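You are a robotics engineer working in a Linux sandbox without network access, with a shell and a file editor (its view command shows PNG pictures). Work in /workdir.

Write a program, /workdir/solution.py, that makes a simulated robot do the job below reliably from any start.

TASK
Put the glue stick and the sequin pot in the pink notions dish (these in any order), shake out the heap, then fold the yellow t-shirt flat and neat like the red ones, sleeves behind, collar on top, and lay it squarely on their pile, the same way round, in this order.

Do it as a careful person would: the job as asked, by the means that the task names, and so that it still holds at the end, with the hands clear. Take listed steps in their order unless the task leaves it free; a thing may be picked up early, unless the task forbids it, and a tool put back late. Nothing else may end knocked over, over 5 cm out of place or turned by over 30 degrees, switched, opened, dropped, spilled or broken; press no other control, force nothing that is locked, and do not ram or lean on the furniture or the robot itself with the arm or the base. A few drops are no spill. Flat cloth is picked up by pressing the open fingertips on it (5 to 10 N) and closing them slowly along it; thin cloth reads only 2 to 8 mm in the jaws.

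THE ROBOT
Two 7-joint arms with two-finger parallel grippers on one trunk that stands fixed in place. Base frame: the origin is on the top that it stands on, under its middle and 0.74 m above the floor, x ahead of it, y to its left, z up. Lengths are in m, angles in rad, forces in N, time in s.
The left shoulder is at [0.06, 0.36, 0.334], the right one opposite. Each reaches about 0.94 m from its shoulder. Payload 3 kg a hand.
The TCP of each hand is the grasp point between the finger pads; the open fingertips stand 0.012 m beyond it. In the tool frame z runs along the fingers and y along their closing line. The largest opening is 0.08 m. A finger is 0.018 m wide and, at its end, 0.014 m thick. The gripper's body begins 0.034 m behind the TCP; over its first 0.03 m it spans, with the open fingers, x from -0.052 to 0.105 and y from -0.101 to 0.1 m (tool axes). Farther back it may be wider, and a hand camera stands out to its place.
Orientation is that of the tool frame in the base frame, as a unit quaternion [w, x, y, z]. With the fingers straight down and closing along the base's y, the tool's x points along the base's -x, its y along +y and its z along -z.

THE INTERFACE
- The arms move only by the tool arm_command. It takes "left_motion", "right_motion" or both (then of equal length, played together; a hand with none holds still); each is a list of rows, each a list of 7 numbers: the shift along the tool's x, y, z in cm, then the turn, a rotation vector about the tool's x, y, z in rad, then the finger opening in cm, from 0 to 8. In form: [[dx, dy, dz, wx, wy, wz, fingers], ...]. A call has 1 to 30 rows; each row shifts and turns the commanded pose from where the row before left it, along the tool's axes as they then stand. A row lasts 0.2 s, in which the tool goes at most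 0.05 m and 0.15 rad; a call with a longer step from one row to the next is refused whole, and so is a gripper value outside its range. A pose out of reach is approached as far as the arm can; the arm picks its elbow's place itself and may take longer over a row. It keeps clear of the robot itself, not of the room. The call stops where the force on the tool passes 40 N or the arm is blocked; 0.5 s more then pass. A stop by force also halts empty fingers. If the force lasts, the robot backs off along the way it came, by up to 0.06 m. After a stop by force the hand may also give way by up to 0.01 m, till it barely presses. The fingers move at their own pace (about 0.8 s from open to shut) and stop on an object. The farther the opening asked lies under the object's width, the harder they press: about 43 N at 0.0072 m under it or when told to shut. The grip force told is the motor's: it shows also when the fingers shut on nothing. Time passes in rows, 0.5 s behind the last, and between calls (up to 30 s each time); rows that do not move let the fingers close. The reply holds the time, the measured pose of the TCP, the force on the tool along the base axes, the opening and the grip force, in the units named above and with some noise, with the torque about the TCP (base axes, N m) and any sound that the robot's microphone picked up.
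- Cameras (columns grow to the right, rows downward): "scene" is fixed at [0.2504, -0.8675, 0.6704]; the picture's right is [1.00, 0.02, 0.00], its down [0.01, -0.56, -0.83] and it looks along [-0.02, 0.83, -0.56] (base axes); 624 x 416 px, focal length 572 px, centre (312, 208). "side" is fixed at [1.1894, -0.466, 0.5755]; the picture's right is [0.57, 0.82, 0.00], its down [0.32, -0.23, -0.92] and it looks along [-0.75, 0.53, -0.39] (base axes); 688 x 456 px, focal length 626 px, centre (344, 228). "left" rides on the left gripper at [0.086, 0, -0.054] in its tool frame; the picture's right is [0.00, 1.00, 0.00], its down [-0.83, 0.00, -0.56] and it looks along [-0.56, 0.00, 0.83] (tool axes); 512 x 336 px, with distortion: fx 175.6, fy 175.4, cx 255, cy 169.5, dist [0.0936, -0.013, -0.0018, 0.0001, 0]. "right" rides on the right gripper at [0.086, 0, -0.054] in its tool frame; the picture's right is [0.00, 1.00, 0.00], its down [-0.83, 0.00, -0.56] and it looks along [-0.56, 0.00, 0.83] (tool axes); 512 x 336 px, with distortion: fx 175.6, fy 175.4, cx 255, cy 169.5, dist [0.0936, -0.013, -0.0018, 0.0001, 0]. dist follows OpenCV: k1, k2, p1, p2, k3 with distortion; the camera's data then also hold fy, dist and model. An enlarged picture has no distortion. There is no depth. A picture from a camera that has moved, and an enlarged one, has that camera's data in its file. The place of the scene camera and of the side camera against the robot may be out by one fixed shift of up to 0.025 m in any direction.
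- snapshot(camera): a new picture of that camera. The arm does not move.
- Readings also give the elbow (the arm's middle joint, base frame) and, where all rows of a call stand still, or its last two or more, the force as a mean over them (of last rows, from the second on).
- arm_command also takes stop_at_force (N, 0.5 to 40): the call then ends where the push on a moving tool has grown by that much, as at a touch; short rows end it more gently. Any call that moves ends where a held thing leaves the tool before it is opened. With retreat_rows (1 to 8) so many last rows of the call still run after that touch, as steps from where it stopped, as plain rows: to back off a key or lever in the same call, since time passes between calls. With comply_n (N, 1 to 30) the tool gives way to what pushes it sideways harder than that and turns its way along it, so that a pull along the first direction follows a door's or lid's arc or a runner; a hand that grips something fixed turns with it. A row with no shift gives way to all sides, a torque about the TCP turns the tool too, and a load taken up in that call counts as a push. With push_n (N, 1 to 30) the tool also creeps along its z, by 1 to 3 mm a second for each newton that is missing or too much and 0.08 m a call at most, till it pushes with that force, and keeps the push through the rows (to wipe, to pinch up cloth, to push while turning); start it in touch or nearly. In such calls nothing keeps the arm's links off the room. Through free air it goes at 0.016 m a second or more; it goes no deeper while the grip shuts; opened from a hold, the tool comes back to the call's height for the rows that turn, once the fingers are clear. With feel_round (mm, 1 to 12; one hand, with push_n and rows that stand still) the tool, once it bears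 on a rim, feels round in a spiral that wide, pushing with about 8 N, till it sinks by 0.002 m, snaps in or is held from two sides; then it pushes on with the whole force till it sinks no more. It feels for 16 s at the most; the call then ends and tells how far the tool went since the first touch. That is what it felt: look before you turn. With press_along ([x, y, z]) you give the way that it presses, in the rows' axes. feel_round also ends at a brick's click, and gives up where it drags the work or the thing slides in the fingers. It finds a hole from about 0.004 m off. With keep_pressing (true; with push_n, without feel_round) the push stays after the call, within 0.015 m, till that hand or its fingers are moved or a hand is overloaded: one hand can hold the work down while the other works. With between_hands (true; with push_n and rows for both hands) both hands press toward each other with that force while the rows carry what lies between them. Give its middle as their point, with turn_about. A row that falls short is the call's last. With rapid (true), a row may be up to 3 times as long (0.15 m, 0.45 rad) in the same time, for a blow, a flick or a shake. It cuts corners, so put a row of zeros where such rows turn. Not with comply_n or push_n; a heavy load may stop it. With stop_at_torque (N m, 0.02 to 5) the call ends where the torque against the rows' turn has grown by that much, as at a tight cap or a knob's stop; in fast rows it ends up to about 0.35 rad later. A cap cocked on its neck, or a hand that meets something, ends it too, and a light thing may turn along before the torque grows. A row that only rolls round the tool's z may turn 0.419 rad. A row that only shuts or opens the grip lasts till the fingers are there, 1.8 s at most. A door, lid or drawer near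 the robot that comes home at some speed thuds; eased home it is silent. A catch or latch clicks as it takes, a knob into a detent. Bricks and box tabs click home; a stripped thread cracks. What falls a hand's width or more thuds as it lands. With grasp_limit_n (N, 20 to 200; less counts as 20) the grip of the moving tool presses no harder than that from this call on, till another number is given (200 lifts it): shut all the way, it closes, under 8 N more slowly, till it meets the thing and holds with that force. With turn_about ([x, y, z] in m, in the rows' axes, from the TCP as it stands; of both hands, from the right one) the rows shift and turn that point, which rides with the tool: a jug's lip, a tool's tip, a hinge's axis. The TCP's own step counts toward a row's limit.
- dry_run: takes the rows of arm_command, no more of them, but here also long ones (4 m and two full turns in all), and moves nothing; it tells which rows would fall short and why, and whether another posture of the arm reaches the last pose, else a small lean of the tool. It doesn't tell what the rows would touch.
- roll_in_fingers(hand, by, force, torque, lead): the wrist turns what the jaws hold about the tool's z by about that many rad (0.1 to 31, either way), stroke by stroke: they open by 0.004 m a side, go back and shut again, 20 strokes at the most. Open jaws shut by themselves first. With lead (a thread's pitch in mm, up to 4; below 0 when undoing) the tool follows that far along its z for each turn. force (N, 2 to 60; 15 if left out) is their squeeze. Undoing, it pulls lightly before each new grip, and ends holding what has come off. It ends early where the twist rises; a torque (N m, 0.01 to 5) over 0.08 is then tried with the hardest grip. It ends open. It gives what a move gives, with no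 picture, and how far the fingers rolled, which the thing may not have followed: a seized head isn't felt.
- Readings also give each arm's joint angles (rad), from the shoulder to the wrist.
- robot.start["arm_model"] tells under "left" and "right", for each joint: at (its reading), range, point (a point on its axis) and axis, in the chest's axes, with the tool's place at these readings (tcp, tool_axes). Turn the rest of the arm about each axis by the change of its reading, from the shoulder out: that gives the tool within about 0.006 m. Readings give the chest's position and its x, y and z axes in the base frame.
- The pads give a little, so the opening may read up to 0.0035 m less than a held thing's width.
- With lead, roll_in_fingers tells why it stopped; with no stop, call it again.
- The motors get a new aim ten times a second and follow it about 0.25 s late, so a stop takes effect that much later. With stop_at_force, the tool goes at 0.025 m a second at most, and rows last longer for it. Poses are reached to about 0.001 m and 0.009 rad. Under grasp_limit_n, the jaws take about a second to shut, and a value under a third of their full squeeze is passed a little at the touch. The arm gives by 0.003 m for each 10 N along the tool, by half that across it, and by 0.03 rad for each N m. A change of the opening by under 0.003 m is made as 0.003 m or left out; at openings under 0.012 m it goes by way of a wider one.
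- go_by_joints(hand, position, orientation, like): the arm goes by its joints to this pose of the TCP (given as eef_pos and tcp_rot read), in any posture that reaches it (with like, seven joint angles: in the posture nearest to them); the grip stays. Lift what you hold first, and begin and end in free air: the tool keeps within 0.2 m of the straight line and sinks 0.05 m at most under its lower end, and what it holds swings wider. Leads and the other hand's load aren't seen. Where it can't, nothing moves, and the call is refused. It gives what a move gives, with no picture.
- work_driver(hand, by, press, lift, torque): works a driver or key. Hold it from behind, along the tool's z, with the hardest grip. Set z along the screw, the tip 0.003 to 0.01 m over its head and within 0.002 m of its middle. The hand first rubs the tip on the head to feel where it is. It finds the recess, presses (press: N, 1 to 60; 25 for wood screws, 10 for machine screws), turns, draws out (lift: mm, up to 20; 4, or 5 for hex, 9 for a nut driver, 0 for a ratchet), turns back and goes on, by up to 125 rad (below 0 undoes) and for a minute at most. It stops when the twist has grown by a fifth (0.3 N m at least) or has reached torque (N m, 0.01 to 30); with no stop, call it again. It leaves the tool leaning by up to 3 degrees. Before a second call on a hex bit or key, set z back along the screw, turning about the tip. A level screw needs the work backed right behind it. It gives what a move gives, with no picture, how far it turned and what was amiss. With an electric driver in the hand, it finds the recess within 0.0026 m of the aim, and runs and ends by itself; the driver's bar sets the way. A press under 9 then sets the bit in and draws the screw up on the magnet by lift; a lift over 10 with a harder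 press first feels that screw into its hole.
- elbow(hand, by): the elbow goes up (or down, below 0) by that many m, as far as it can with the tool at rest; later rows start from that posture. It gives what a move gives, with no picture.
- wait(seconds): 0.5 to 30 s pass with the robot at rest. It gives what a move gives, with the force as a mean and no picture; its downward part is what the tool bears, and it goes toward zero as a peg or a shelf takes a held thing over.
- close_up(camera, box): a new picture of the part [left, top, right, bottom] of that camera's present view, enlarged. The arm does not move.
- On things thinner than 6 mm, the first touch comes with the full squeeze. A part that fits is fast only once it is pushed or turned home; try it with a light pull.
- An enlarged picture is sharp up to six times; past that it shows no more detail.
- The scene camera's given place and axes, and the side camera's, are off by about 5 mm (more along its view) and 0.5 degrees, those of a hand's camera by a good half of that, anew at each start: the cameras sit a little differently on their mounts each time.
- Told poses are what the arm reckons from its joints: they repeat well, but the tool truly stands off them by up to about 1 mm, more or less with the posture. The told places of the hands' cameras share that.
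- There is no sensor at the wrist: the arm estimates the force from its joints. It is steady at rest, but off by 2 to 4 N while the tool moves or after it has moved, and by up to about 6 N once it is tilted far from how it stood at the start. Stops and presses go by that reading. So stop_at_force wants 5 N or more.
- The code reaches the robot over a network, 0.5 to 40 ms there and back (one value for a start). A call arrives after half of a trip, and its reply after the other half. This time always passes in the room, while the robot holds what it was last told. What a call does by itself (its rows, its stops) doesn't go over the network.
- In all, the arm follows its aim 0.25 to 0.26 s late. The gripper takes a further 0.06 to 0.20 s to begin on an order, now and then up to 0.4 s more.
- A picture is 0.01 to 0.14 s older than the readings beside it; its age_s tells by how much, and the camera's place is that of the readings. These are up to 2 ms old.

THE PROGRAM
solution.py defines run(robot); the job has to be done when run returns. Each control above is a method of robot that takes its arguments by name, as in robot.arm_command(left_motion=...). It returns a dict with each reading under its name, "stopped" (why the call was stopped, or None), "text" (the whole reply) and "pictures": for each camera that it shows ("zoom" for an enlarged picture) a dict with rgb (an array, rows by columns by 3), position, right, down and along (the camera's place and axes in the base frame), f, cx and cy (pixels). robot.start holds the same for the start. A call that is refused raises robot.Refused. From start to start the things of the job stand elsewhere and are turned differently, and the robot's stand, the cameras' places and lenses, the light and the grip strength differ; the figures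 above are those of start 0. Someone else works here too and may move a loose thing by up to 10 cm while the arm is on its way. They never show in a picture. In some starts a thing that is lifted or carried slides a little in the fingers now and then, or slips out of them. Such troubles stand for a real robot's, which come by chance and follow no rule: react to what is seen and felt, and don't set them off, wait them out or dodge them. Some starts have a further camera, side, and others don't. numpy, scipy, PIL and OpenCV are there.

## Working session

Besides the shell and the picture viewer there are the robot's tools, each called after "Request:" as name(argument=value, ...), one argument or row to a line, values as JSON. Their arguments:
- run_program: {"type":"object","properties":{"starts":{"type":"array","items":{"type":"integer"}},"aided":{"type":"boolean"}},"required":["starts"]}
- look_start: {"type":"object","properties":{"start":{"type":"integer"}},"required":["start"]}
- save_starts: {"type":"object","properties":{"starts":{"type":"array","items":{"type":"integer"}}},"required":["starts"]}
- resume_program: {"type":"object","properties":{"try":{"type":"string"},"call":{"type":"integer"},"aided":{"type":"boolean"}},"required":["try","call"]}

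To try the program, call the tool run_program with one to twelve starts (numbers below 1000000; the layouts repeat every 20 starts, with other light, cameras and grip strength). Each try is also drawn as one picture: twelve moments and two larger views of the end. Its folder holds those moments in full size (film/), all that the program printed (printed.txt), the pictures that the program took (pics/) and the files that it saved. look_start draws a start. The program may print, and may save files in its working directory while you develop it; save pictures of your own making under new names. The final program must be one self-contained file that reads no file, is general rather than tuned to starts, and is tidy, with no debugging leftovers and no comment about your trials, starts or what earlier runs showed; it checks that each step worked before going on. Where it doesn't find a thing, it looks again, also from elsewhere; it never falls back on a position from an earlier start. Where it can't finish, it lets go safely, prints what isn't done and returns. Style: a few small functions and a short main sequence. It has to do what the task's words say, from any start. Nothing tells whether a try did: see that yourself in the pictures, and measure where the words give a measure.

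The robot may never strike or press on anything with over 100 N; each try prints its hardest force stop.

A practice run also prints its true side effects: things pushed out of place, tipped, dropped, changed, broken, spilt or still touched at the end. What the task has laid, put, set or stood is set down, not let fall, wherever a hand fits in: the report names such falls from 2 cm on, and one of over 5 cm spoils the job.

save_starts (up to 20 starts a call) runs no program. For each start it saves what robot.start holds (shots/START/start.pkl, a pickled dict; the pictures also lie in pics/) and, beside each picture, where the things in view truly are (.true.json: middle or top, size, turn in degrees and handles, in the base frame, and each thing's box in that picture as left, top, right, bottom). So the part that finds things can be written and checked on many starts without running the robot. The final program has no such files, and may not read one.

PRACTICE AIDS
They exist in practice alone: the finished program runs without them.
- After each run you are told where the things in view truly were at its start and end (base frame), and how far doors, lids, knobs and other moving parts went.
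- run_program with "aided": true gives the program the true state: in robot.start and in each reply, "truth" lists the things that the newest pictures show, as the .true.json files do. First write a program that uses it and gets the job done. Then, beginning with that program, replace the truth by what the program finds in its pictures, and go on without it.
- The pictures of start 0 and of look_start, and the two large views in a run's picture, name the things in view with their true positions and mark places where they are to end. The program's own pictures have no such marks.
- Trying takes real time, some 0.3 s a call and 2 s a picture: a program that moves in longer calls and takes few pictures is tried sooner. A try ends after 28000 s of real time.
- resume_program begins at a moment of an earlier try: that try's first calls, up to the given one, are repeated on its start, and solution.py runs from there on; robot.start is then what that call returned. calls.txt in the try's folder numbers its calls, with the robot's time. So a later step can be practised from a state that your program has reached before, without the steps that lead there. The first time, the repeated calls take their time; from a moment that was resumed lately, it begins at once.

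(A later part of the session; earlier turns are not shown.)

```bash
cd /workdir && ls && ls dev && wc -l dev/main.py && sed -n 1,330p dev/main.py
```

```text
dev
pics
runs
shots
solution.py
start0
__pycache__
build.sh
core.py
dbg.py
ed.py
geo.py
grid.py
hooks.py
last.sh
lib.py
main.py
main_022.py
main_034.py
mont.py
out
p3.py
row.py
show.py
sv.py
sv2.py
t1.py
t10.py
t11.py
t12.py
t13.py
t14.py
t15.py
t16.py
t17.py
t18.py
t19.py
t2.py
t20.py
t21.py
t22.py
t23.py
t24.py
t25.py
t3.py
t4.py
t5.py
t6.py
t7.py
t8.py
t9.py
tops.py
variant.txt
x1.py
x2.py
x3.py
1030 dev/main.py
"""Puts the sequin pot and the glue stick in the dish, shakes out the t-shirt, folds it and lays it on the pile.

The shirt is spread face down with its collar away from the robot and its sides are folded in. Both hands then
lift it by the shoulders and lay it on the pile, hem half first and chest on top.
"""
from collections import namedtuple

import cv2
import numpy as np
from scipy.spatial.transform import Rotation as Rot

LEFT, RIGHT = HANDS = ("left", "right")
SIDE = {LEFT: 1, RIGHT: -1}
SHOULDER = {LEFT: np.array([0.06, 0.36]), RIGHT: np.array([0.06, -0.36])}
SHOULDER_Z = 0.334
HAND_LENGTH, WRIST_OFFSET = 0.2104, 0.088
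DOWN = Rot.from_quat([0, 1, 0, 0])
LEANS = np.array(sorted(np.arange(-0.9, 1.3, 0.005), key=abs))
TOUCH_Z = 0.0175
PARK = np.array([0.36, -0.5, 0.42])
SURVEY = np.array([(0.4, -0.05), (0.6, 0.4), (0.3, 0.3)])

GRID = 0.002
MAT_RGB = np.array([98, 130, 109])
BURNT_OUT = 288.0  # what a channel at its ceiling is taken to be
COLOURS = {  # hue from and to in degrees, least saturation
    "green": (90, 178, 0.12), "yellow": (30, 68, 0.45), "orange": (10, 29, 0.5), "red": (-12.5, 8, 0.33),
    "pink": (-35, -12.5, 0.35), "purple": (-105, -62, 0.25)}

Notion = namedtuple("Notion", "name colour width height grip_z seat")
POT = Notion("sequin pot", "orange", 0.042, 0.030, 0.023, (0.01, -0.026))
GLUE = Notion("glue stick", "purple", 0.025, 0.072, 0.052, (0.014, 0.028))
DISH_FLOOR, DISH_RIM = 0.004, 0.028
PILE_TOP, PILE_HALF = 0.042, np.array([0.095, 0.115])
MOST_LIFTS, MOST_FOLDS = 40, 7
SPLAY = 0.3  # the left hand's lean that keeps the wrists apart when the hands work side by side
SHIRT_OUTLINE = [(0.05, 0), (0.16, 0), (0.19, 0.1), (0.05, 0.2), (0.19, 0.19), (0.21, 0.25), (0.245, 0.32), (0.06, 0.39)]
SHIRT_LENGTH, HEM_HALF, FOLD_HALF, HOLD_HALF = 0.42, 0.157, 0.095, 0.066


class Unfinished(Exception):
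    """A step could not be done."""


# ---------------------------------------------------------------- geometry

def vec(*parts):
    return np.hstack(parts).astype(float)


def unit(v):
    return np.asarray(v, float) / max(np.linalg.norm(v), 1e-9)


def dist(a, b):
    return np.linalg.norm(np.subtract(a, b), axis=-1)


def normal(d):
    return vec(-d[1], d[0])


def angle(d):
    return float(np.arctan2(d[1], d[0]))


def heading(a):
    return vec(np.cos(a), np.sin(a))


def near_angle(a, to, period=2 * np.pi):
    return to + (a - to + period / 2) % period - period / 2


def farthest(points, direction):
    """The middle of the points that lie farthest in a direction."""
    reach = points @ unit(direction)
    tip = points[np.argmax(reach)]
    return points[(reach > reach.max() - 0.003) & (dist(points, tip) < 0.02)].mean(0)


class Frame:
    """Axes on the table: `up` runs along a thing, `left` across it."""

    def __init__(self, origin, up):
        self.origin, self.up = np.asarray(origin, float), unit(up)
        self.left = normal(self.up)

    def at(self, left, up):
        return self.origin + left * self.left + up * self.up

    def local(self, points):
        return (points - self.origin) @ self.left, (points - self.origin) @ self.up

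    def grid(self, half_width, half_length):
        return self.at(*np.mgrid[-half_width:half_width:GRID, -half_length:half_length:GRID].reshape(2, -1, 1))


def box_around(points):
    """The frame of the least rectangle round the points, `up` along its length, and its width and length."""
    centre, size, turn = cv2.minAreaRect((points * 1000).astype(np.float32))
    up = heading(np.radians(turn + (90 if size[1] > size[0] else 0)))
    return Frame(np.array(centre) / 1000, up), min(size) / 1000, max(size) / 1000


def depth_inside(corners, points):
    """How far points lie inside a convex polygon whose corners run anticlockwise; below 0 is outside."""
    inward = [normal(unit(b - a)) for a, b in zip(corners, np.roll(corners, -1, 0))]
    return np.min([(points - a) @ n for a, n in zip(corners, inward)], axis=0)


def hull(points):
    return cv2.convexHull(points.astype(np.float32))[:, 0].astype(float)


# ---------------------------------------------------------------- arm poses
# A pose is a place, a yaw and a tilt: the way that the fingers lean from straight down, times the angle.

def azimuth(hand, p):
    return angle(p[:2] - SHOULDER[hand])


def in_reach(hand, p, tilts):
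    """For each tilt, whether the wrist stays well within the arm's range."""
    lean = np.linalg.norm(tilts, axis=1, keepdims=True)
    along = np.c_[tilts * np.sinc(lean / np.pi), -np.cos(lean)]
    back = vec(SHOULDER[hand], SHOULDER_Z) - p + HAND_LENGTH * along
    axial = (back * along).sum(1)
    span = np.hypot(np.linalg.norm(np.cross(back, along), axis=1) - WRIST_OFFSET, axial)
    return (span > 0.245) & (span < 0.703) & (np.linalg.norm(back[:, :2], axis=1) > 0.19)


def least_lean(hand, p, way):
    fits = in_reach(hand, p, np.outer(LEANS, way))
    return float(LEANS[np.argmax(fits)]) if fits.any() else None


def tilt_at(hand, p):
    """The least tilt toward or away from the shoulder with which the hand gets to p."""
    outward = heading(azimuth(hand, p))
    lean = least_lean(hand, p, outward)
    if lean is None:
        lean = 1.17 + p[2] - SHOULDER_Z if dist(p[:2], SHOULDER[hand]) > 0.4 else LEANS.min()
    return outward * lean


def tool_rotation(yaw, tilt):
    return Rot.from_rotvec([tilt[1], -tilt[0], 0]) * Rot.from_euler("z", yaw) * DOWN


def usable_yaw(hand, p, yaw):
    return near_angle(yaw, azimuth(hand, p) - 0.8 * SIDE[hand])


def grasp_pose(hand, p, yaw, either_way=True):
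    """The yaw nearest to the given one, and a tilt about the closing line only, that reach p; or None."""
    for turn in sorted(np.arange(-1.5, 1.6, 0.15) if either_way else np.arange(-0.6, 0.7, 0.15), key=abs):
        way = heading(yaw + turn)
        lean = least_lean(hand, p, way)
        if lean is None:
            continue
        if not either_way:
            if -0.8 < lean < 0.5:
                return usable_yaw(hand, p, yaw + turn), way * lean
        elif abs(lean) < 0.45:
            return near_angle(yaw + turn, azimuth(hand, p) - 0.4 * SIDE[hand], np.pi), way * lean
        elif abs(lean) < 0.95 and abs(way @ heading(azimuth(hand, p))) > 0.93:
            return usable_yaw(hand, p, angle(-way * lean)), way * lean  # the camera on the upper side
    return None


def pair(centre, across, half, z, splay=0.0):
    """Way points for two hands on either side of a centre, cameras outward; the left leans so the wrists are splayed."""
    points = {}
    for hand in (RIGHT, LEFT):
        p, inward = vec(centre + across * half * SIDE[hand], z), -across * SIDE[hand]
        tilt = tilt_at(hand, p)
        if splay and hand == LEFT:
            tilt = tilt + inward * max(0, max(0.1, splay - points[RIGHT][2] @ across) - tilt @ inward)
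        points[hand] = (p, usable_yaw(hand, p, angle(inward)), tilt)
    return points


def together(*steps):
    return {hand: [step[hand] for step in steps] for hand in steps[0]}


def leg_rows(start, goal, step, turn):
    """Rows of one straight leg for each hand, none longer than step or turning farther than turn."""
    def sample(hand, shares):
        states = start[hand] + np.outer(shares, goal[hand] - start[hand])
        turns = Rot.concatenate([tool_rotation(s[3], tilt_at(hand, s[:3]) + s[4:]) for s in states])
        back = turns[:-1].inv()
        return np.c_[100 * back.apply(np.diff(states[:, :3], axis=0)), (back * turns[1:]).as_rotvec()]

    def load(rows):
        return np.maximum(np.linalg.norm(rows[:, :3], axis=1) / (100 * step), np.linalg.norm(rows[:, 3:], axis=1) / turn)

    shares = np.linspace(0, 1, 25)
    total = np.r_[0, np.cumsum(np.max([load(sample(hand, shares)) for hand in start], axis=0) + 1e-6)]
    for count in range(int(np.ceil(total[-1])), 200):
        rows = {hand: sample(hand, np.interp(np.linspace(0, total[-1], count + 1), total, shares)) for hand in start}
        if all(load(r).max() < 1.03 for r in rows.values()):
            return {hand: r.tolist() for hand, r in rows.items()}
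    raise Unfinished("a move is out of reach")


# ---------------------------------------------------------------- pictures

def pixels(picture, rays):
    """The columns and rows at which a hand camera sees along the rays; far outside its field the column is below 0."""
    depth = np.maximum(rays @ picture["along"], 1e-3)
    x, y = rays @ picture["right"] / depth, rays @ picture["down"] / depth
    k1, k2, p1, p2, k3 = picture.get("dist", np.zeros(5))
    r2 = np.minimum(x * x + y * y, 4)
    swell = 1 + k1 * r2 + k2 * r2 ** 2 + k3 * r2 ** 3
    u = (x * swell + 2 * p1 * x * y + p2 * (r2 + 2 * x * x)) * picture["f"] + picture["cx"]
    v = (y * swell + p1 * (r2 + 2 * y * y) + 2 * p2 * x * y) * picture.get("fy", picture["f"]) + picture["cy"]
    return np.where(r2 < 4, u, -9).astype(np.float32), v.astype(np.float32)


class View:
    """A hand camera's picture, white-balanced and redrawn as if the camera had looked straight down."""
    SIZE, SCALE = 720, 260

    def __init__(self, picture, gains):
        self.foot, self.height = np.array(picture["position"][:2]), picture["position"][2]
        slopes = (np.indices((self.SIZE, self.SIZE)).transpose(1, 2, 0) - self.SIZE / 2) / self.SCALE
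        rgb = (np.where(picture["rgb"] < 252, picture["rgb"], BURNT_OUT) * gains / 255).astype(np.float32)
        self.rgb = cv2.remap(rgb, *pixels(picture, np.dstack([slopes, -np.ones(slopes.shape[:2])])), cv2.INTER_LINEAR)
        self.hsv = cv2.cvtColor(cv2.GaussianBlur(self.rgb, (0, 0), 0.9), cv2.COLOR_RGB2HSV)

    def cell(self, z):
        return (self.height - z) / self.SCALE

    def blobs(self, colour, z, least, join=0.0, thin=0.003):
        """The filled patches of a colour with at least that area, largest first, as points at height z."""
        low, high, saturation = COLOURS[colour]
        hue = (self.hsv[..., 0] + 180) % 360 - 180
        mask = ((hue > low) & (hue < high) & (self.hsv[..., 1] > saturation) & (self.hsv[..., 2] > 0.1)).astype(np.uint8)
        for operation, size in ((cv2.MORPH_OPEN, thin), (cv2.MORPH_CLOSE, join)):
            width = int(size / self.cell(z) / 2) * 2 + 1
            mask = cv2.morphologyEx(mask, operation, cv2.getStructuringElement(cv2.MORPH_ELLIPSE, (width, width)))
        found = []
        for outline in cv2.findContours(mask, cv2.RETR_EXTERNAL, cv2.CHAIN_APPROX_SIMPLE)[0]:
            if cv2.contourArea(outline) * self.cell(z) ** 2 > least:
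                patch = cv2.drawContours(np.zeros_like(mask), [outline], 0, 1, -1)
                found.append(self.foot + (np.argwhere(patch) - self.SIZE / 2) * self.cell(z))
        return sorted(found, key=len, reverse=True)

    def white(self, points, z):
        """Those of the points that show white."""
        rows, columns = np.clip(np.round((points - self.foot) / self.cell(z) + self.SIZE / 2), 0, self.SIZE - 1).astype(int).T
        return points[(self.hsv[rows, columns, 1] < 0.25) & (self.hsv[rows, columns, 2] > 0.5)]


def white_balance(rgb):
    """Gains that give the cutting mat its own colour."""
    hue, saturation, _ = cv2.split(cv2.cvtColor(np.ascontiguousarray(rgb), cv2.COLOR_RGB2HSV))
    mat = (hue > 38) & (hue < 95) & (saturation > 25)
    return MAT_RGB / np.median(rgb[mat], axis=0) if mat.mean() > 0.05 else np.ones(3)


# ---------------------------------------------------------------- the robot

class Bot:
    """Moves the hands along way points, takes pictures with the left hand's camera and keeps the mat's and pile's places."""

    def __init__(self, robot):
        self.robot, self.now = robot, robot.start
        self.opening = {hand: 8.0 for hand in HANDS}
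        self.gains = self.mat = self.pile = None

    def place(self, hand):
        return np.array(self.now[hand + "_eef_pos"])

    def gap(self, hand):
        return self.now[hand + "_finger_gap"]

    def holds_cloth(self, hands):
        return all(self.gap(hand) > 0.0007 for hand in hands)

    def rotation(self, hand):
        return Rot.from_quat(np.roll(self.now[hand + "_tcp_rot"], -1))

    def yaw_and_tilt(self, hand):
        along = self.rotation(hand).apply([0, 0, 1])
        tilt = unit(along[:2]) * np.arccos(np.clip(-along[2], -1, 1))
        yaw = -(tool_rotation(0, tilt).inv() * self.rotation(hand)).as_rotvec()[2]
        return usable_yaw(hand, self.place(hand), yaw), tilt

    def send(self, rows, **options):
        for first in range(0, len(next(iter(rows.values()))), 30):
            motions = {hand + "_motion": r[first:first + 30] for hand, r in rows.items()}
            self.now = self.robot.arm_command(**motions, **options)
            if self.now["stopped"]:
                return False
        return True

    def move(self, ways, step=0.048, rest=0, opening=None, **options):
        """Runs through each hand's list of (place, yaw, tilt). A yaw left out stays; a tilt left out is the least."""
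        state, rows = {}, {hand: [] for hand in ways}
        for hand in ways:
            yaw, tilt = self.yaw_and_tilt(hand)
            state[hand] = vec(self.place(hand), yaw, tilt - tilt_at(hand, self.place(hand)))
            self.opening[hand] = self.opening[hand] if opening is None else float(opening)
        for k in range(max(map(len, ways.values()))):
            goal = dict(state)
            for hand in (hand for hand in ways if k < len(ways[hand])):
                p, yaw, tilt = (*ways[hand][k], None, None)[:3]
                goal[hand] = vec(p, state[hand][3] if yaw is None else yaw, (0, 0) if tilt is None else tilt - tilt_at(hand, p))
            for hand, shifts in leg_rows(state, goal, step, 0.43 if options.get("rapid") else 0.145).items():
                rows[hand] += shifts
            state = goal
        return self.send({hand: [row + [self.opening[hand]] for row in rows[hand] + [[0] * 6] * rest] for hand in ways}, **options)

    def shift(self, hands, *offsets, **options):
        """Moves hands by offsets from where they are, turned as they are."""
        return self.move({h: [(self.place(h) + o, *self.yaw_and_tilt(h)) for o in offsets] for h in hands}, **options)

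    def grip(self, hands, opening, **options):
        self.opening.update({hand: float(opening) for hand in hands})
        self.send({hand: [[0] * 6 + [float(opening)]] for hand in hands}, **options)

    def let_go(self, hands, opening, brush=(0, 0)):
        """Opens the fingers and rises; a brush sideways on the way lays down what stood between them."""
        self.grip(hands, opening)
        self.shift(hands, vec(brush, 0.002), vec(brush, 0.09))

    def raised(self, hand, z):
```

```bash
cd /workdir && sed -n 330,700p dev/main.py
```

```text
    def raised(self, hand, z):
        p = self.place(hand)
        return (vec(p[:2], max(p[2], z)), *self.yaw_and_tilt(hand))

    def travel(self, hand, p, yaw, tilt):
        """Takes an empty hand through free air to a pose, and undoes any sideways drift of its elbow."""
        self.move({hand: [self.raised(hand, 0.16), (p, yaw, tilt)]}, opening=8)
        if dist(self.place(hand), p) > 0.05:  # it could not rise leaning as it was
            self.move({hand: [(self.raised(hand, 0.16)[0],), (p, yaw, tilt)]})
        joints = list(self.now[hand + "_joint angles"])
        if dist(self.place(hand), p) > 0.05 or (p[2] > 0.4 and abs(joints[2]) > 0.45):
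            joints[0], joints[2], joints[4] = -SIDE[hand] * azimuth(hand, p), 0, 0
            orientation = np.roll(tool_rotation(yaw, tilt).as_quat(), 1)
            try:
                self.now = self.robot.go_by_joints(hand=hand, position=list(p), orientation=list(orientation), like=joints)
            except self.robot.Refused:
                pass

    def snagged(self, hand):
        """Whether yellow cloth covers a dark pad of the wide open hand."""
        picture = self.robot.snapshot(camera=hand)["pictures"][hand]
        pads = self.place(hand) + self.rotation(hand).apply([(0.009, side * 0.044, 0) for side in (1, -1)])
        colours = [cv2.getRectSubPix(picture["rgb"], (7, 7), (float(u), float(v))).mean((0, 1))
                   for u, v in zip(*pixels(picture, pads - picture["position"]))]
        return any(red > 1.8 * blue and red > 70 for red, _, blue in colours)

    def free_fingers(self, hand):
        """Opens a hand that has let go. Cloth that has caught on a finger comes off when they shut on the table."""
        self.grip([hand], 8)
        for _ in range(5):
            if not self.snagged(hand):
                return
            self.shift([hand], vec(0, 0, 0.012 - self.place(hand)[2]), stop_at_force=6)
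            self.grip([hand], 0)
            self.let_go([hand], 8)
        raise Unfinished("the t-shirt clings to a finger")

    def snap(self):
        picture = self.robot.snapshot(camera=LEFT)["pictures"][LEFT]
        if self.gains is None:
            self.gains = white_balance(picture["rgb"])
        return View(picture, self.gains)

    def look(self, centre, z=0.47, lead=-0.035):
        """A view from above the centre, or from as near to it as the left arm gets."""
        for hand in (hand for hand in HANDS if self.opening[hand] < 8):
            self.free_fingers(hand)
        if dist(self.place(RIGHT), PARK) > 0.05:
            self.travel(RIGHT, PARK, 0.3, vec(0, 0))
        outward = heading(azimuth(LEFT, centre))
        p, tilt = vec(SHOULDER[LEFT] + outward * max(dist(centre, SHOULDER[LEFT]) + lead, 0.3), z), -0.3 * outward
        while not in_reach(LEFT, p, tilt[None])[0] or dist(p[:2], SHOULDER[RIGHT]) < 0.29:
            p[:2] -= 0.01 * outward
        self.travel(LEFT, p, angle(outward), tilt)
        return self.snap()

    def search(self, find, what, near=None, **options):
        """Looks near a place and then over the whole table till `find` makes something of a view."""
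        stands = ([] if near is None else [(near, options)]) + [(centre, {"z": z}) for z in (0.5, 0.32) for centre in SURVEY]
        for centre, how in stands:
            found = find(self.look(centre, **how))
            if found is not None:
                return found
        raise Unfinished("the %s is not to be seen" % what)


# ---------------------------------------------------------------- the table and what stands on it

def find_mat(bot):
    """The corners of the cutting mat, as far as the hand sees it."""
    patches = [view.blobs("green", 0, 0.1, thin=0.012)[:1] for view in (bot.look(centre, z=0.5) for centre in SURVEY)]
    if not any(patches):
        raise Unfinished("the table is not to be seen")
    corners = hull(np.vstack(sum(patches, [])))
    return cv2.approxPolyDP(corners.astype(np.float32), 0.008, True)[:, 0].astype(float)


def see_dish(view):
    """The dish's frame, with `left` pointing away from the right arm's foot."""
    for points in view.blobs("pink", DISH_RIM, 0.004, join=0.01):
        dish, width, length = box_around(points)
        if 0.105 < width < 0.14 and 0.135 < length < 0.17:
            return Frame(dish.origin, dish.up * np.sign(dish.left @ (dish.origin - SHOULDER[RIGHT])))
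    return None


def see_pile(view):
    """The pile's frame, with `up` toward the collars: away from the print."""
    for points in view.blobs("red", PILE_TOP - 0.006, 0.012, join=0.01):
        box, width, length = box_around(points)
        ground = view.white(box.grid(0.075, 0.075), PILE_TOP)
        if 0.165 < width < 0.225 and 0.195 < length < 0.265 and len(ground) * GRID ** 2 > 0.001:
            away = box.origin - ground.mean(0)
            return Frame(box.origin, max((box.up, -box.up, box.left, -box.left), key=lambda axis: axis @ away))
    return None


def off_pile_by(pile, points):
    """How far points lie outside the pile's edges; below 0 is on it."""
    return (np.abs(pile.local(points)).T - PILE_HALF).max(-1)


def find_from_above(bot, see, what, near=None):
    """Finds a thing with a frame and measures it again with the camera right above it."""
    frame = bot.search(see, what, near, z=0.36, lead=0.066)
    if near is None or dist(frame.origin, near) > 0.03:
        frame = see(bot.look(frame.origin, z=0.36, lead=0.066)) or frame
    return frame


# ---------------------------------------------------------------- the notions

def see_notion(view, notion, mat):
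    """The points that the thing covers at half its height."""
    for points in view.blobs(notion.colour, notion.height / 2, 0.00018, join=0.04, thin=0.004):
        _, width, length = box_around(points)
        if 0.6 * notion.width < width < 2 * notion.width and length < 0.14 and depth_inside(mat, points.mean(0)) > 0:
            return points
    return None


def locate(bot, notion, near):
    """Where the thing is, seen from right above, and the way that it lies if it is not standing."""
    for _ in range(4):
        points = bot.search(lambda view: see_notion(view, notion, bot.mat), notion.name, near, z=0.24, lead=0.066)
        box, width, length = box_around(points)
        settled, near = near is not None and dist(box.origin, near) < 0.015, box.origin
        if settled:
            break
    return box.origin, box.up if notion is GLUE and length > 0.058 and length > 2 * width else None


def take(bot, notion, spot, lying):
    """Grips and lifts the thing; gives the height of the grip, or None if it was not there to be had."""
    z = 0.016 if lying is not None else notion.grip_z
    pose = grasp_pose(LEFT, vec(spot, z), azimuth(LEFT, spot) if lying is None else angle(lying))
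    if pose is None:
        pose = azimuth(LEFT, spot) - np.pi, tilt_at(LEFT, vec(spot, z))
    yaw, tilt = pose
    above = vec(spot, z) - 0.075 * tool_rotation(yaw, tilt).apply([0, 0, 1])
    bot.move({LEFT: [(above + vec(0, 0, 0.05), yaw, tilt), (above, yaw, tilt)]}, opening=7.5)
    points = see_notion(bot.snap(), notion, bot.mat)
    if points is None or dist(box_around(points)[0].origin, spot) > 0.025:
        return None
    if bot.move({LEFT: [(vec(spot, z), yaw, tilt)]}, stop_at_force=12):
        bot.grip([LEFT], 0, grasp_limit_n=25)
    if not 0.6 * notion.width < bot.gap(LEFT) < notion.width + 0.008:
        bot.let_go([LEFT], 7.5)
        return None
    bot.move({LEFT: [(above, yaw, tilt)]})
    return z


def over_seat(dish, notion, z, room):
    """The way point over the thing's seat in the dish, leaning so that the wrist has that much room from the right arm."""
    p = vec(dish.at(*notion.seat), z)
    to_foot = SHOULDER[RIGHT] - p[:2]
    lean = max(0, room - np.linalg.norm(to_foot)) / HAND_LENGTH
    return p, usable_yaw(LEFT, p, angle(-dish.left)), tilt_at(LEFT, p) + lean * unit(to_foot)


def set_in_dish(bot, notion, dish, grip_z):
    """Carries the thing over the table to its seat in the dish, and lets go once it is down."""
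    high, low = grip_z + 0.135, grip_z + DISH_FLOOR + 0.001
    inward = vec(SHOULDER[LEFT] + 0.5 * heading(azimuth(LEFT, bot.place(LEFT))), high)
    bot.move({LEFT: [bot.raised(LEFT, high), (inward,)]})
    for room in (0.195, 0.22, 0.25):
        bot.move({LEFT: [over_seat(dish, notion, high, room)]})
        if bot.gap(LEFT) < 0.01:
            return
        now = see_dish(bot.snap())
        dish = now if now and dist(now.origin, dish.origin) > 0.015 else dish
        bot.move({LEFT: [over_seat(dish, notion, z, room) for z in (high, low + 0.04)]})
        bot.move({LEFT: [over_seat(dish, notion, low, room)]}, stop_at_force=7)
        if bot.place(LEFT)[2] < low + (0.035 if bot.now["stopped"] else 0.008):
            bot.let_go([LEFT], 100 * bot.gap(LEFT) + 1.0)
            return
    raise Unfinished("the hand does not get down into the dish")


def put_in_dish(bot, notion):
    dish, spot = find_from_above(bot, see_dish, "dish"), None
    for _ in range(7):
        spot, lying = locate(bot, notion, spot)
        if dist(spot, dish.origin) < 0.2:
            dish = find_from_above(bot, see_dish, "dish", dish.origin)
            if np.all(np.abs(dish.local(spot)) < (0.048, 0.063)):
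                return
        grip_z = take(bot, notion, spot, lying)
        if grip_z is not None:
            set_in_dish(bot, notion, dish, grip_z)
            spot = dish.at(*notion.seat)
    raise Unfinished("the %s could not be put in the dish" % notion.name)


# ---------------------------------------------------------------- seeing the shirt

Cloth = namedtuple("Cloth", "points print_area")


def see_shirt(view, pile, z=0.005):
    """The points that the shirt covers, and how much of its print's white ground shows."""
    parts = view.blobs("yellow", z, 0.0012, thin=0.007)
    parts = [p for p in parts if len(p) * view.cell(z) ** 2 > 0.006 or dist(p.mean(0), pile.origin) > 0.13]
    if not parts or len(parts[0]) * view.cell(z) ** 2 < 0.008:
        return None
    points = np.vstack([p for p in parts if dist(p.mean(0), parts[0].mean(0)) < 0.3])
    return Cloth(points, len(view.white(points, z)) * view.cell(z) ** 2)


def find_shirt(bot, near):
    """The cloth, from a view that shows all of it."""
    for _ in range(3):
        cloth = bot.search(lambda view: see_shirt(view, bot.pile), "t-shirt", near)
        if dist(cloth.points, near).max() < 0.35:
            break
        near = box_around(cloth.points)[0].origin
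    return cloth


def edges(frame, points, heights):
    """The right and left edge of the cloth at each height along the frame; nan where there is none."""
    left, up = frame.local(points)
    rows = [left[np.abs(up - h) < 0.004] for h in heights]
    return np.array([(row.min(), row.max()) if len(row) else (np.nan, np.nan) for row in rows]).T


def find_hem(points):
    """The shirt's frame, from the middle of its hem toward the collar, if the lower body lies open; else None."""
    cell, size = 0.005, 170
    shape = np.full((50, 77), -1.0, np.float32)
    shape[:9, :], shape[:, :9], shape[:, -9:] = 0, 0, 0
    shape[9:, 9:-9] = 1 / (41 * 59)
    rim = np.ones(shape.shape, bool)
    rim[5:, 5:-5] = False
    shape[rim] = -1 / rim.sum()
    best = (0, None)
    for turn in np.radians(np.arange(0, 360, 3)):
        frame = Frame(points.mean(0), heading(turn))
        left, up = np.clip(np.array(frame.local(points)) / cell + size / 2, 0, size - 1).astype(int)
        mask = np.zeros((size, size), np.float32)
        mask[up, left] = 1
        _, score, _, (col, row) = cv2.minMaxLoc(cv2.matchTemplate(mask, shape, cv2.TM_CCORR))
        if score > best[0]:
            best = score, Frame(frame.at((col + 38.5 - size / 2) * cell, (row + 8 - size / 2) * cell), frame.up)
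    if best[0] < 0.88:
        return None
    frame, heights = best[1], np.arange(0.05, 0.21, 0.02)
    slope, offset = np.polyfit(heights, edges(frame, points, heights).mean(0), 1)
    frame = Frame(frame.at(offset, 0), frame.up + slope * frame.left)
    hem = edges(Frame(frame.origin, -frame.left), points, np.arange(-0.12, 0.13, 0.02))[0]
    frame = Frame(frame.at(0, np.median(hem)), frame.up)
    sides = np.abs(edges(frame, points, np.arange(0.03, 0.19, 0.02)))
    return frame if np.all(np.abs(sides - HEM_HALF) < 0.016) and np.all(np.abs(hem - np.median(hem)) < 0.022) else None


def sleeve_tip(shirt, points, side):
    up = shirt.local(points)[1]
    return farthest(points[up >= min(0.2, up.max())], side * shirt.left + 0.3 * shirt.up)


def upper_edge(frame, points, places):
    """How far up the cloth reaches at each place across the frame; nan where there is none."""
    return edges(Frame(frame.origin, -frame.left), points, np.negative(places))[1]


def shoulder_drop(shirt, points, side):
    """How far the upper edge falls from the collar to a sleeve's seam; a sleeve that lies tucked under adds to it."""
    return np.subtract(*upper_edge(shirt, points, [0, side * 0.16]))


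def lies_flat(shirt, points):
    """Whether the body is open to its full width and length and both sleeves lie out."""
    right, left = edges(shirt, points, np.arange(0.04, 0.22, 0.02))
    across, collar = shirt.local(points)[0], upper_edge(shirt, points, [0])[0]
    return bool(np.all(np.abs(left - right - 2 * HEM_HALF) < 0.022) and abs(collar - SHIRT_LENGTH) < 0.025
                and all((side * across).max() > 0.177 and shoulder_drop(shirt, points, side) < 0.088 for side in (1, -1)))


# ---------------------------------------------------------------- shaking out and spreading

def site_cost(hems, axes, mat, pile):
    """For each place of the hem, how badly a shirt would lie there for the mat, the pile and the arms."""
    def away(hand, left, up):
        return dist(hems + axes.at(left, up), SHOULDER[hand])

    outline = [hems + axes.at(side * left, up) for side in (1, -1) for left, up in SHIRT_OUTLINE]
    on_mat = np.min([depth_inside(mat, p) for p in outline], axis=0)
    off_pile = np.min([off_pile_by(pile, p) for p in outline], axis=0)
    off_foot = np.min([away(LEFT, left, 0) for left in np.linspace(-HEM_HALF, HEM_HALF, 7)], axis=0)
    lacks = [(1000, -on_mat), (1, 0.06 - on_mat), (1000, 0.015 - off_pile), (1, 0.06 - off_pile),
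             (100, 0.18 - off_foot), (1, 0.27 - off_foot), (3, 0.27 - away(LEFT, -HEM_HALF, 0)),
             (3, away(RIGHT, -HEM_HALF, 0) - 0.72), (2, away(RIGHT, -HOLD_HALF, 0.4) - 0.78),
             (1, away(LEFT, 0.24, 0.33) - 0.76)]
    return sum(weight * np.maximum(lack, 0) ** 2 for weight, lack in lacks) + 0.002 * (angle(axes.up) + 0.25) ** 2


def choose_site(mat, pile):
    """Where the shirt is best spread: on the mat, off the pile and within reach of both hands."""
    hems = np.mgrid[0.2:0.55:0.005, 0.25:0.55:0.005].reshape(2, -1).T
    turns = np.radians(np.arange(-40, 31, 2.5))
    costs = np.array([site_cost(hems, Frame((0, 0), heading(turn)), mat, pile) for turn in turns])
    turn, hem = np.unravel_index(np.argmin(costs), costs.shape)
    return Frame(hems[hem], heading(turns[turn]))


def touch_height(tilt):
    """The height of the TCP at which the fingertips meet flat cloth."""
    lean = np.linalg.norm(tilt)
    return TOUCH_Z + 0.008 * np.sin(lean) - 0.012 * (1 - np.cos(lean))


def press_on(bot, poses, opening, raised):
    """Sets the open fingertips on the cloth with about 7 N; on cloth that is raised off the table it feels its way."""
    ways, lowest = {}, {}
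    for hand, (spot, yaw, tilt) in poses.items():
        touch, apart = touch_height(tilt), heading(yaw) * -0.04 * (len(poses) > 1)
        ways[hand] = [(vec(spot + apart, touch + 0.12), yaw, tilt)]
        ways[hand] += [(vec(spot, touch + up), yaw, tilt) for up in ((0.1,) if raised else (0.035, 0.008, 0))]
        lowest[hand] = touch - 0.003 + 0.002 * np.linalg.norm(tilt)
    if not bot.move(ways, opening=opening) or any(dist(bot.place(hand), ways[hand][-1][0]) > 0.015 for hand in poses):
        return False
    if raised:
        bot.shift(poses, vec(0, 0, -0.1), stop_at_force=6)
    for _ in range(4):
        press = {hand: min((7 - bot.now[hand + "_wrist_force"][2]) * 0.04, 100 * (bot.place(hand)[2] - lowest[hand]))
                 for hand in poses}
        if max(map(abs, press.values())) < 0.09:
            break
        bot.send({hand: [[0, 0, float(np.clip(press[hand], -0.3, 0.18)), 0, 0, 0, opening]] for hand in poses})
    return True


def on_free_table(bot, points, room):
    return (depth_inside(bot.mat, points) > -0.04) & (off_pile_by(bot.pile, points) > room)


def pinch(bot, poses, opening, raised=False):
    """Pinches up the cloth, or lets go again if a hand gets none. poses: for each hand (spot, yaw, tilt)."""
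    spots = np.array([pose[0] for pose in poses.values()])
    if not raised and not np.all(on_free_table(bot, spots, 0.02)):
        return False
    if press_on(bot, poses, opening, raised):
        bot.grip(poses, 0, grasp_limit_n=200)
        if bot.holds_cloth(poses):
            return True
    bot.shift(poses, vec(0, 0, 0.004))
    bot.let_go(poses, opening)
    return False


def pinch_left(bot, spot, closing, opening, raised=False):
    pose = grasp_pose(LEFT, vec(spot, TOUCH_Z), angle(normal(closing)))
    return pose is not None and pinch(bot, {LEFT: (spot, *pose)}, opening, raised)


def trail(bot, ways, step):
    """Lays held cloth down along the ways, to their ends even if the move is cut short; tells whether all held."""
    bot.move(ways, step=step)
    for _ in range(2):
        if any(dist(bot.place(hand), way[-1][0]) > 0.02 for hand, way in ways.items()):
            bot.move({hand: way[-1:] for hand, way in ways.items()}, step=step)
    return bot.holds_cloth(ways)


def two_hand_poses(spots, splay=0.0):
    """Pinch poses for both hands, closing across the line between them; None if one is out of reach."""
    across, poses = unit(spots[LEFT] - spots[RIGHT]), {}
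    for hand, spot in spots.items():
        pose = grasp_pose(hand, vec(spot, TOUCH_Z), angle(-across * SIDE[hand]), either_way=False)
        if pose is None:
```

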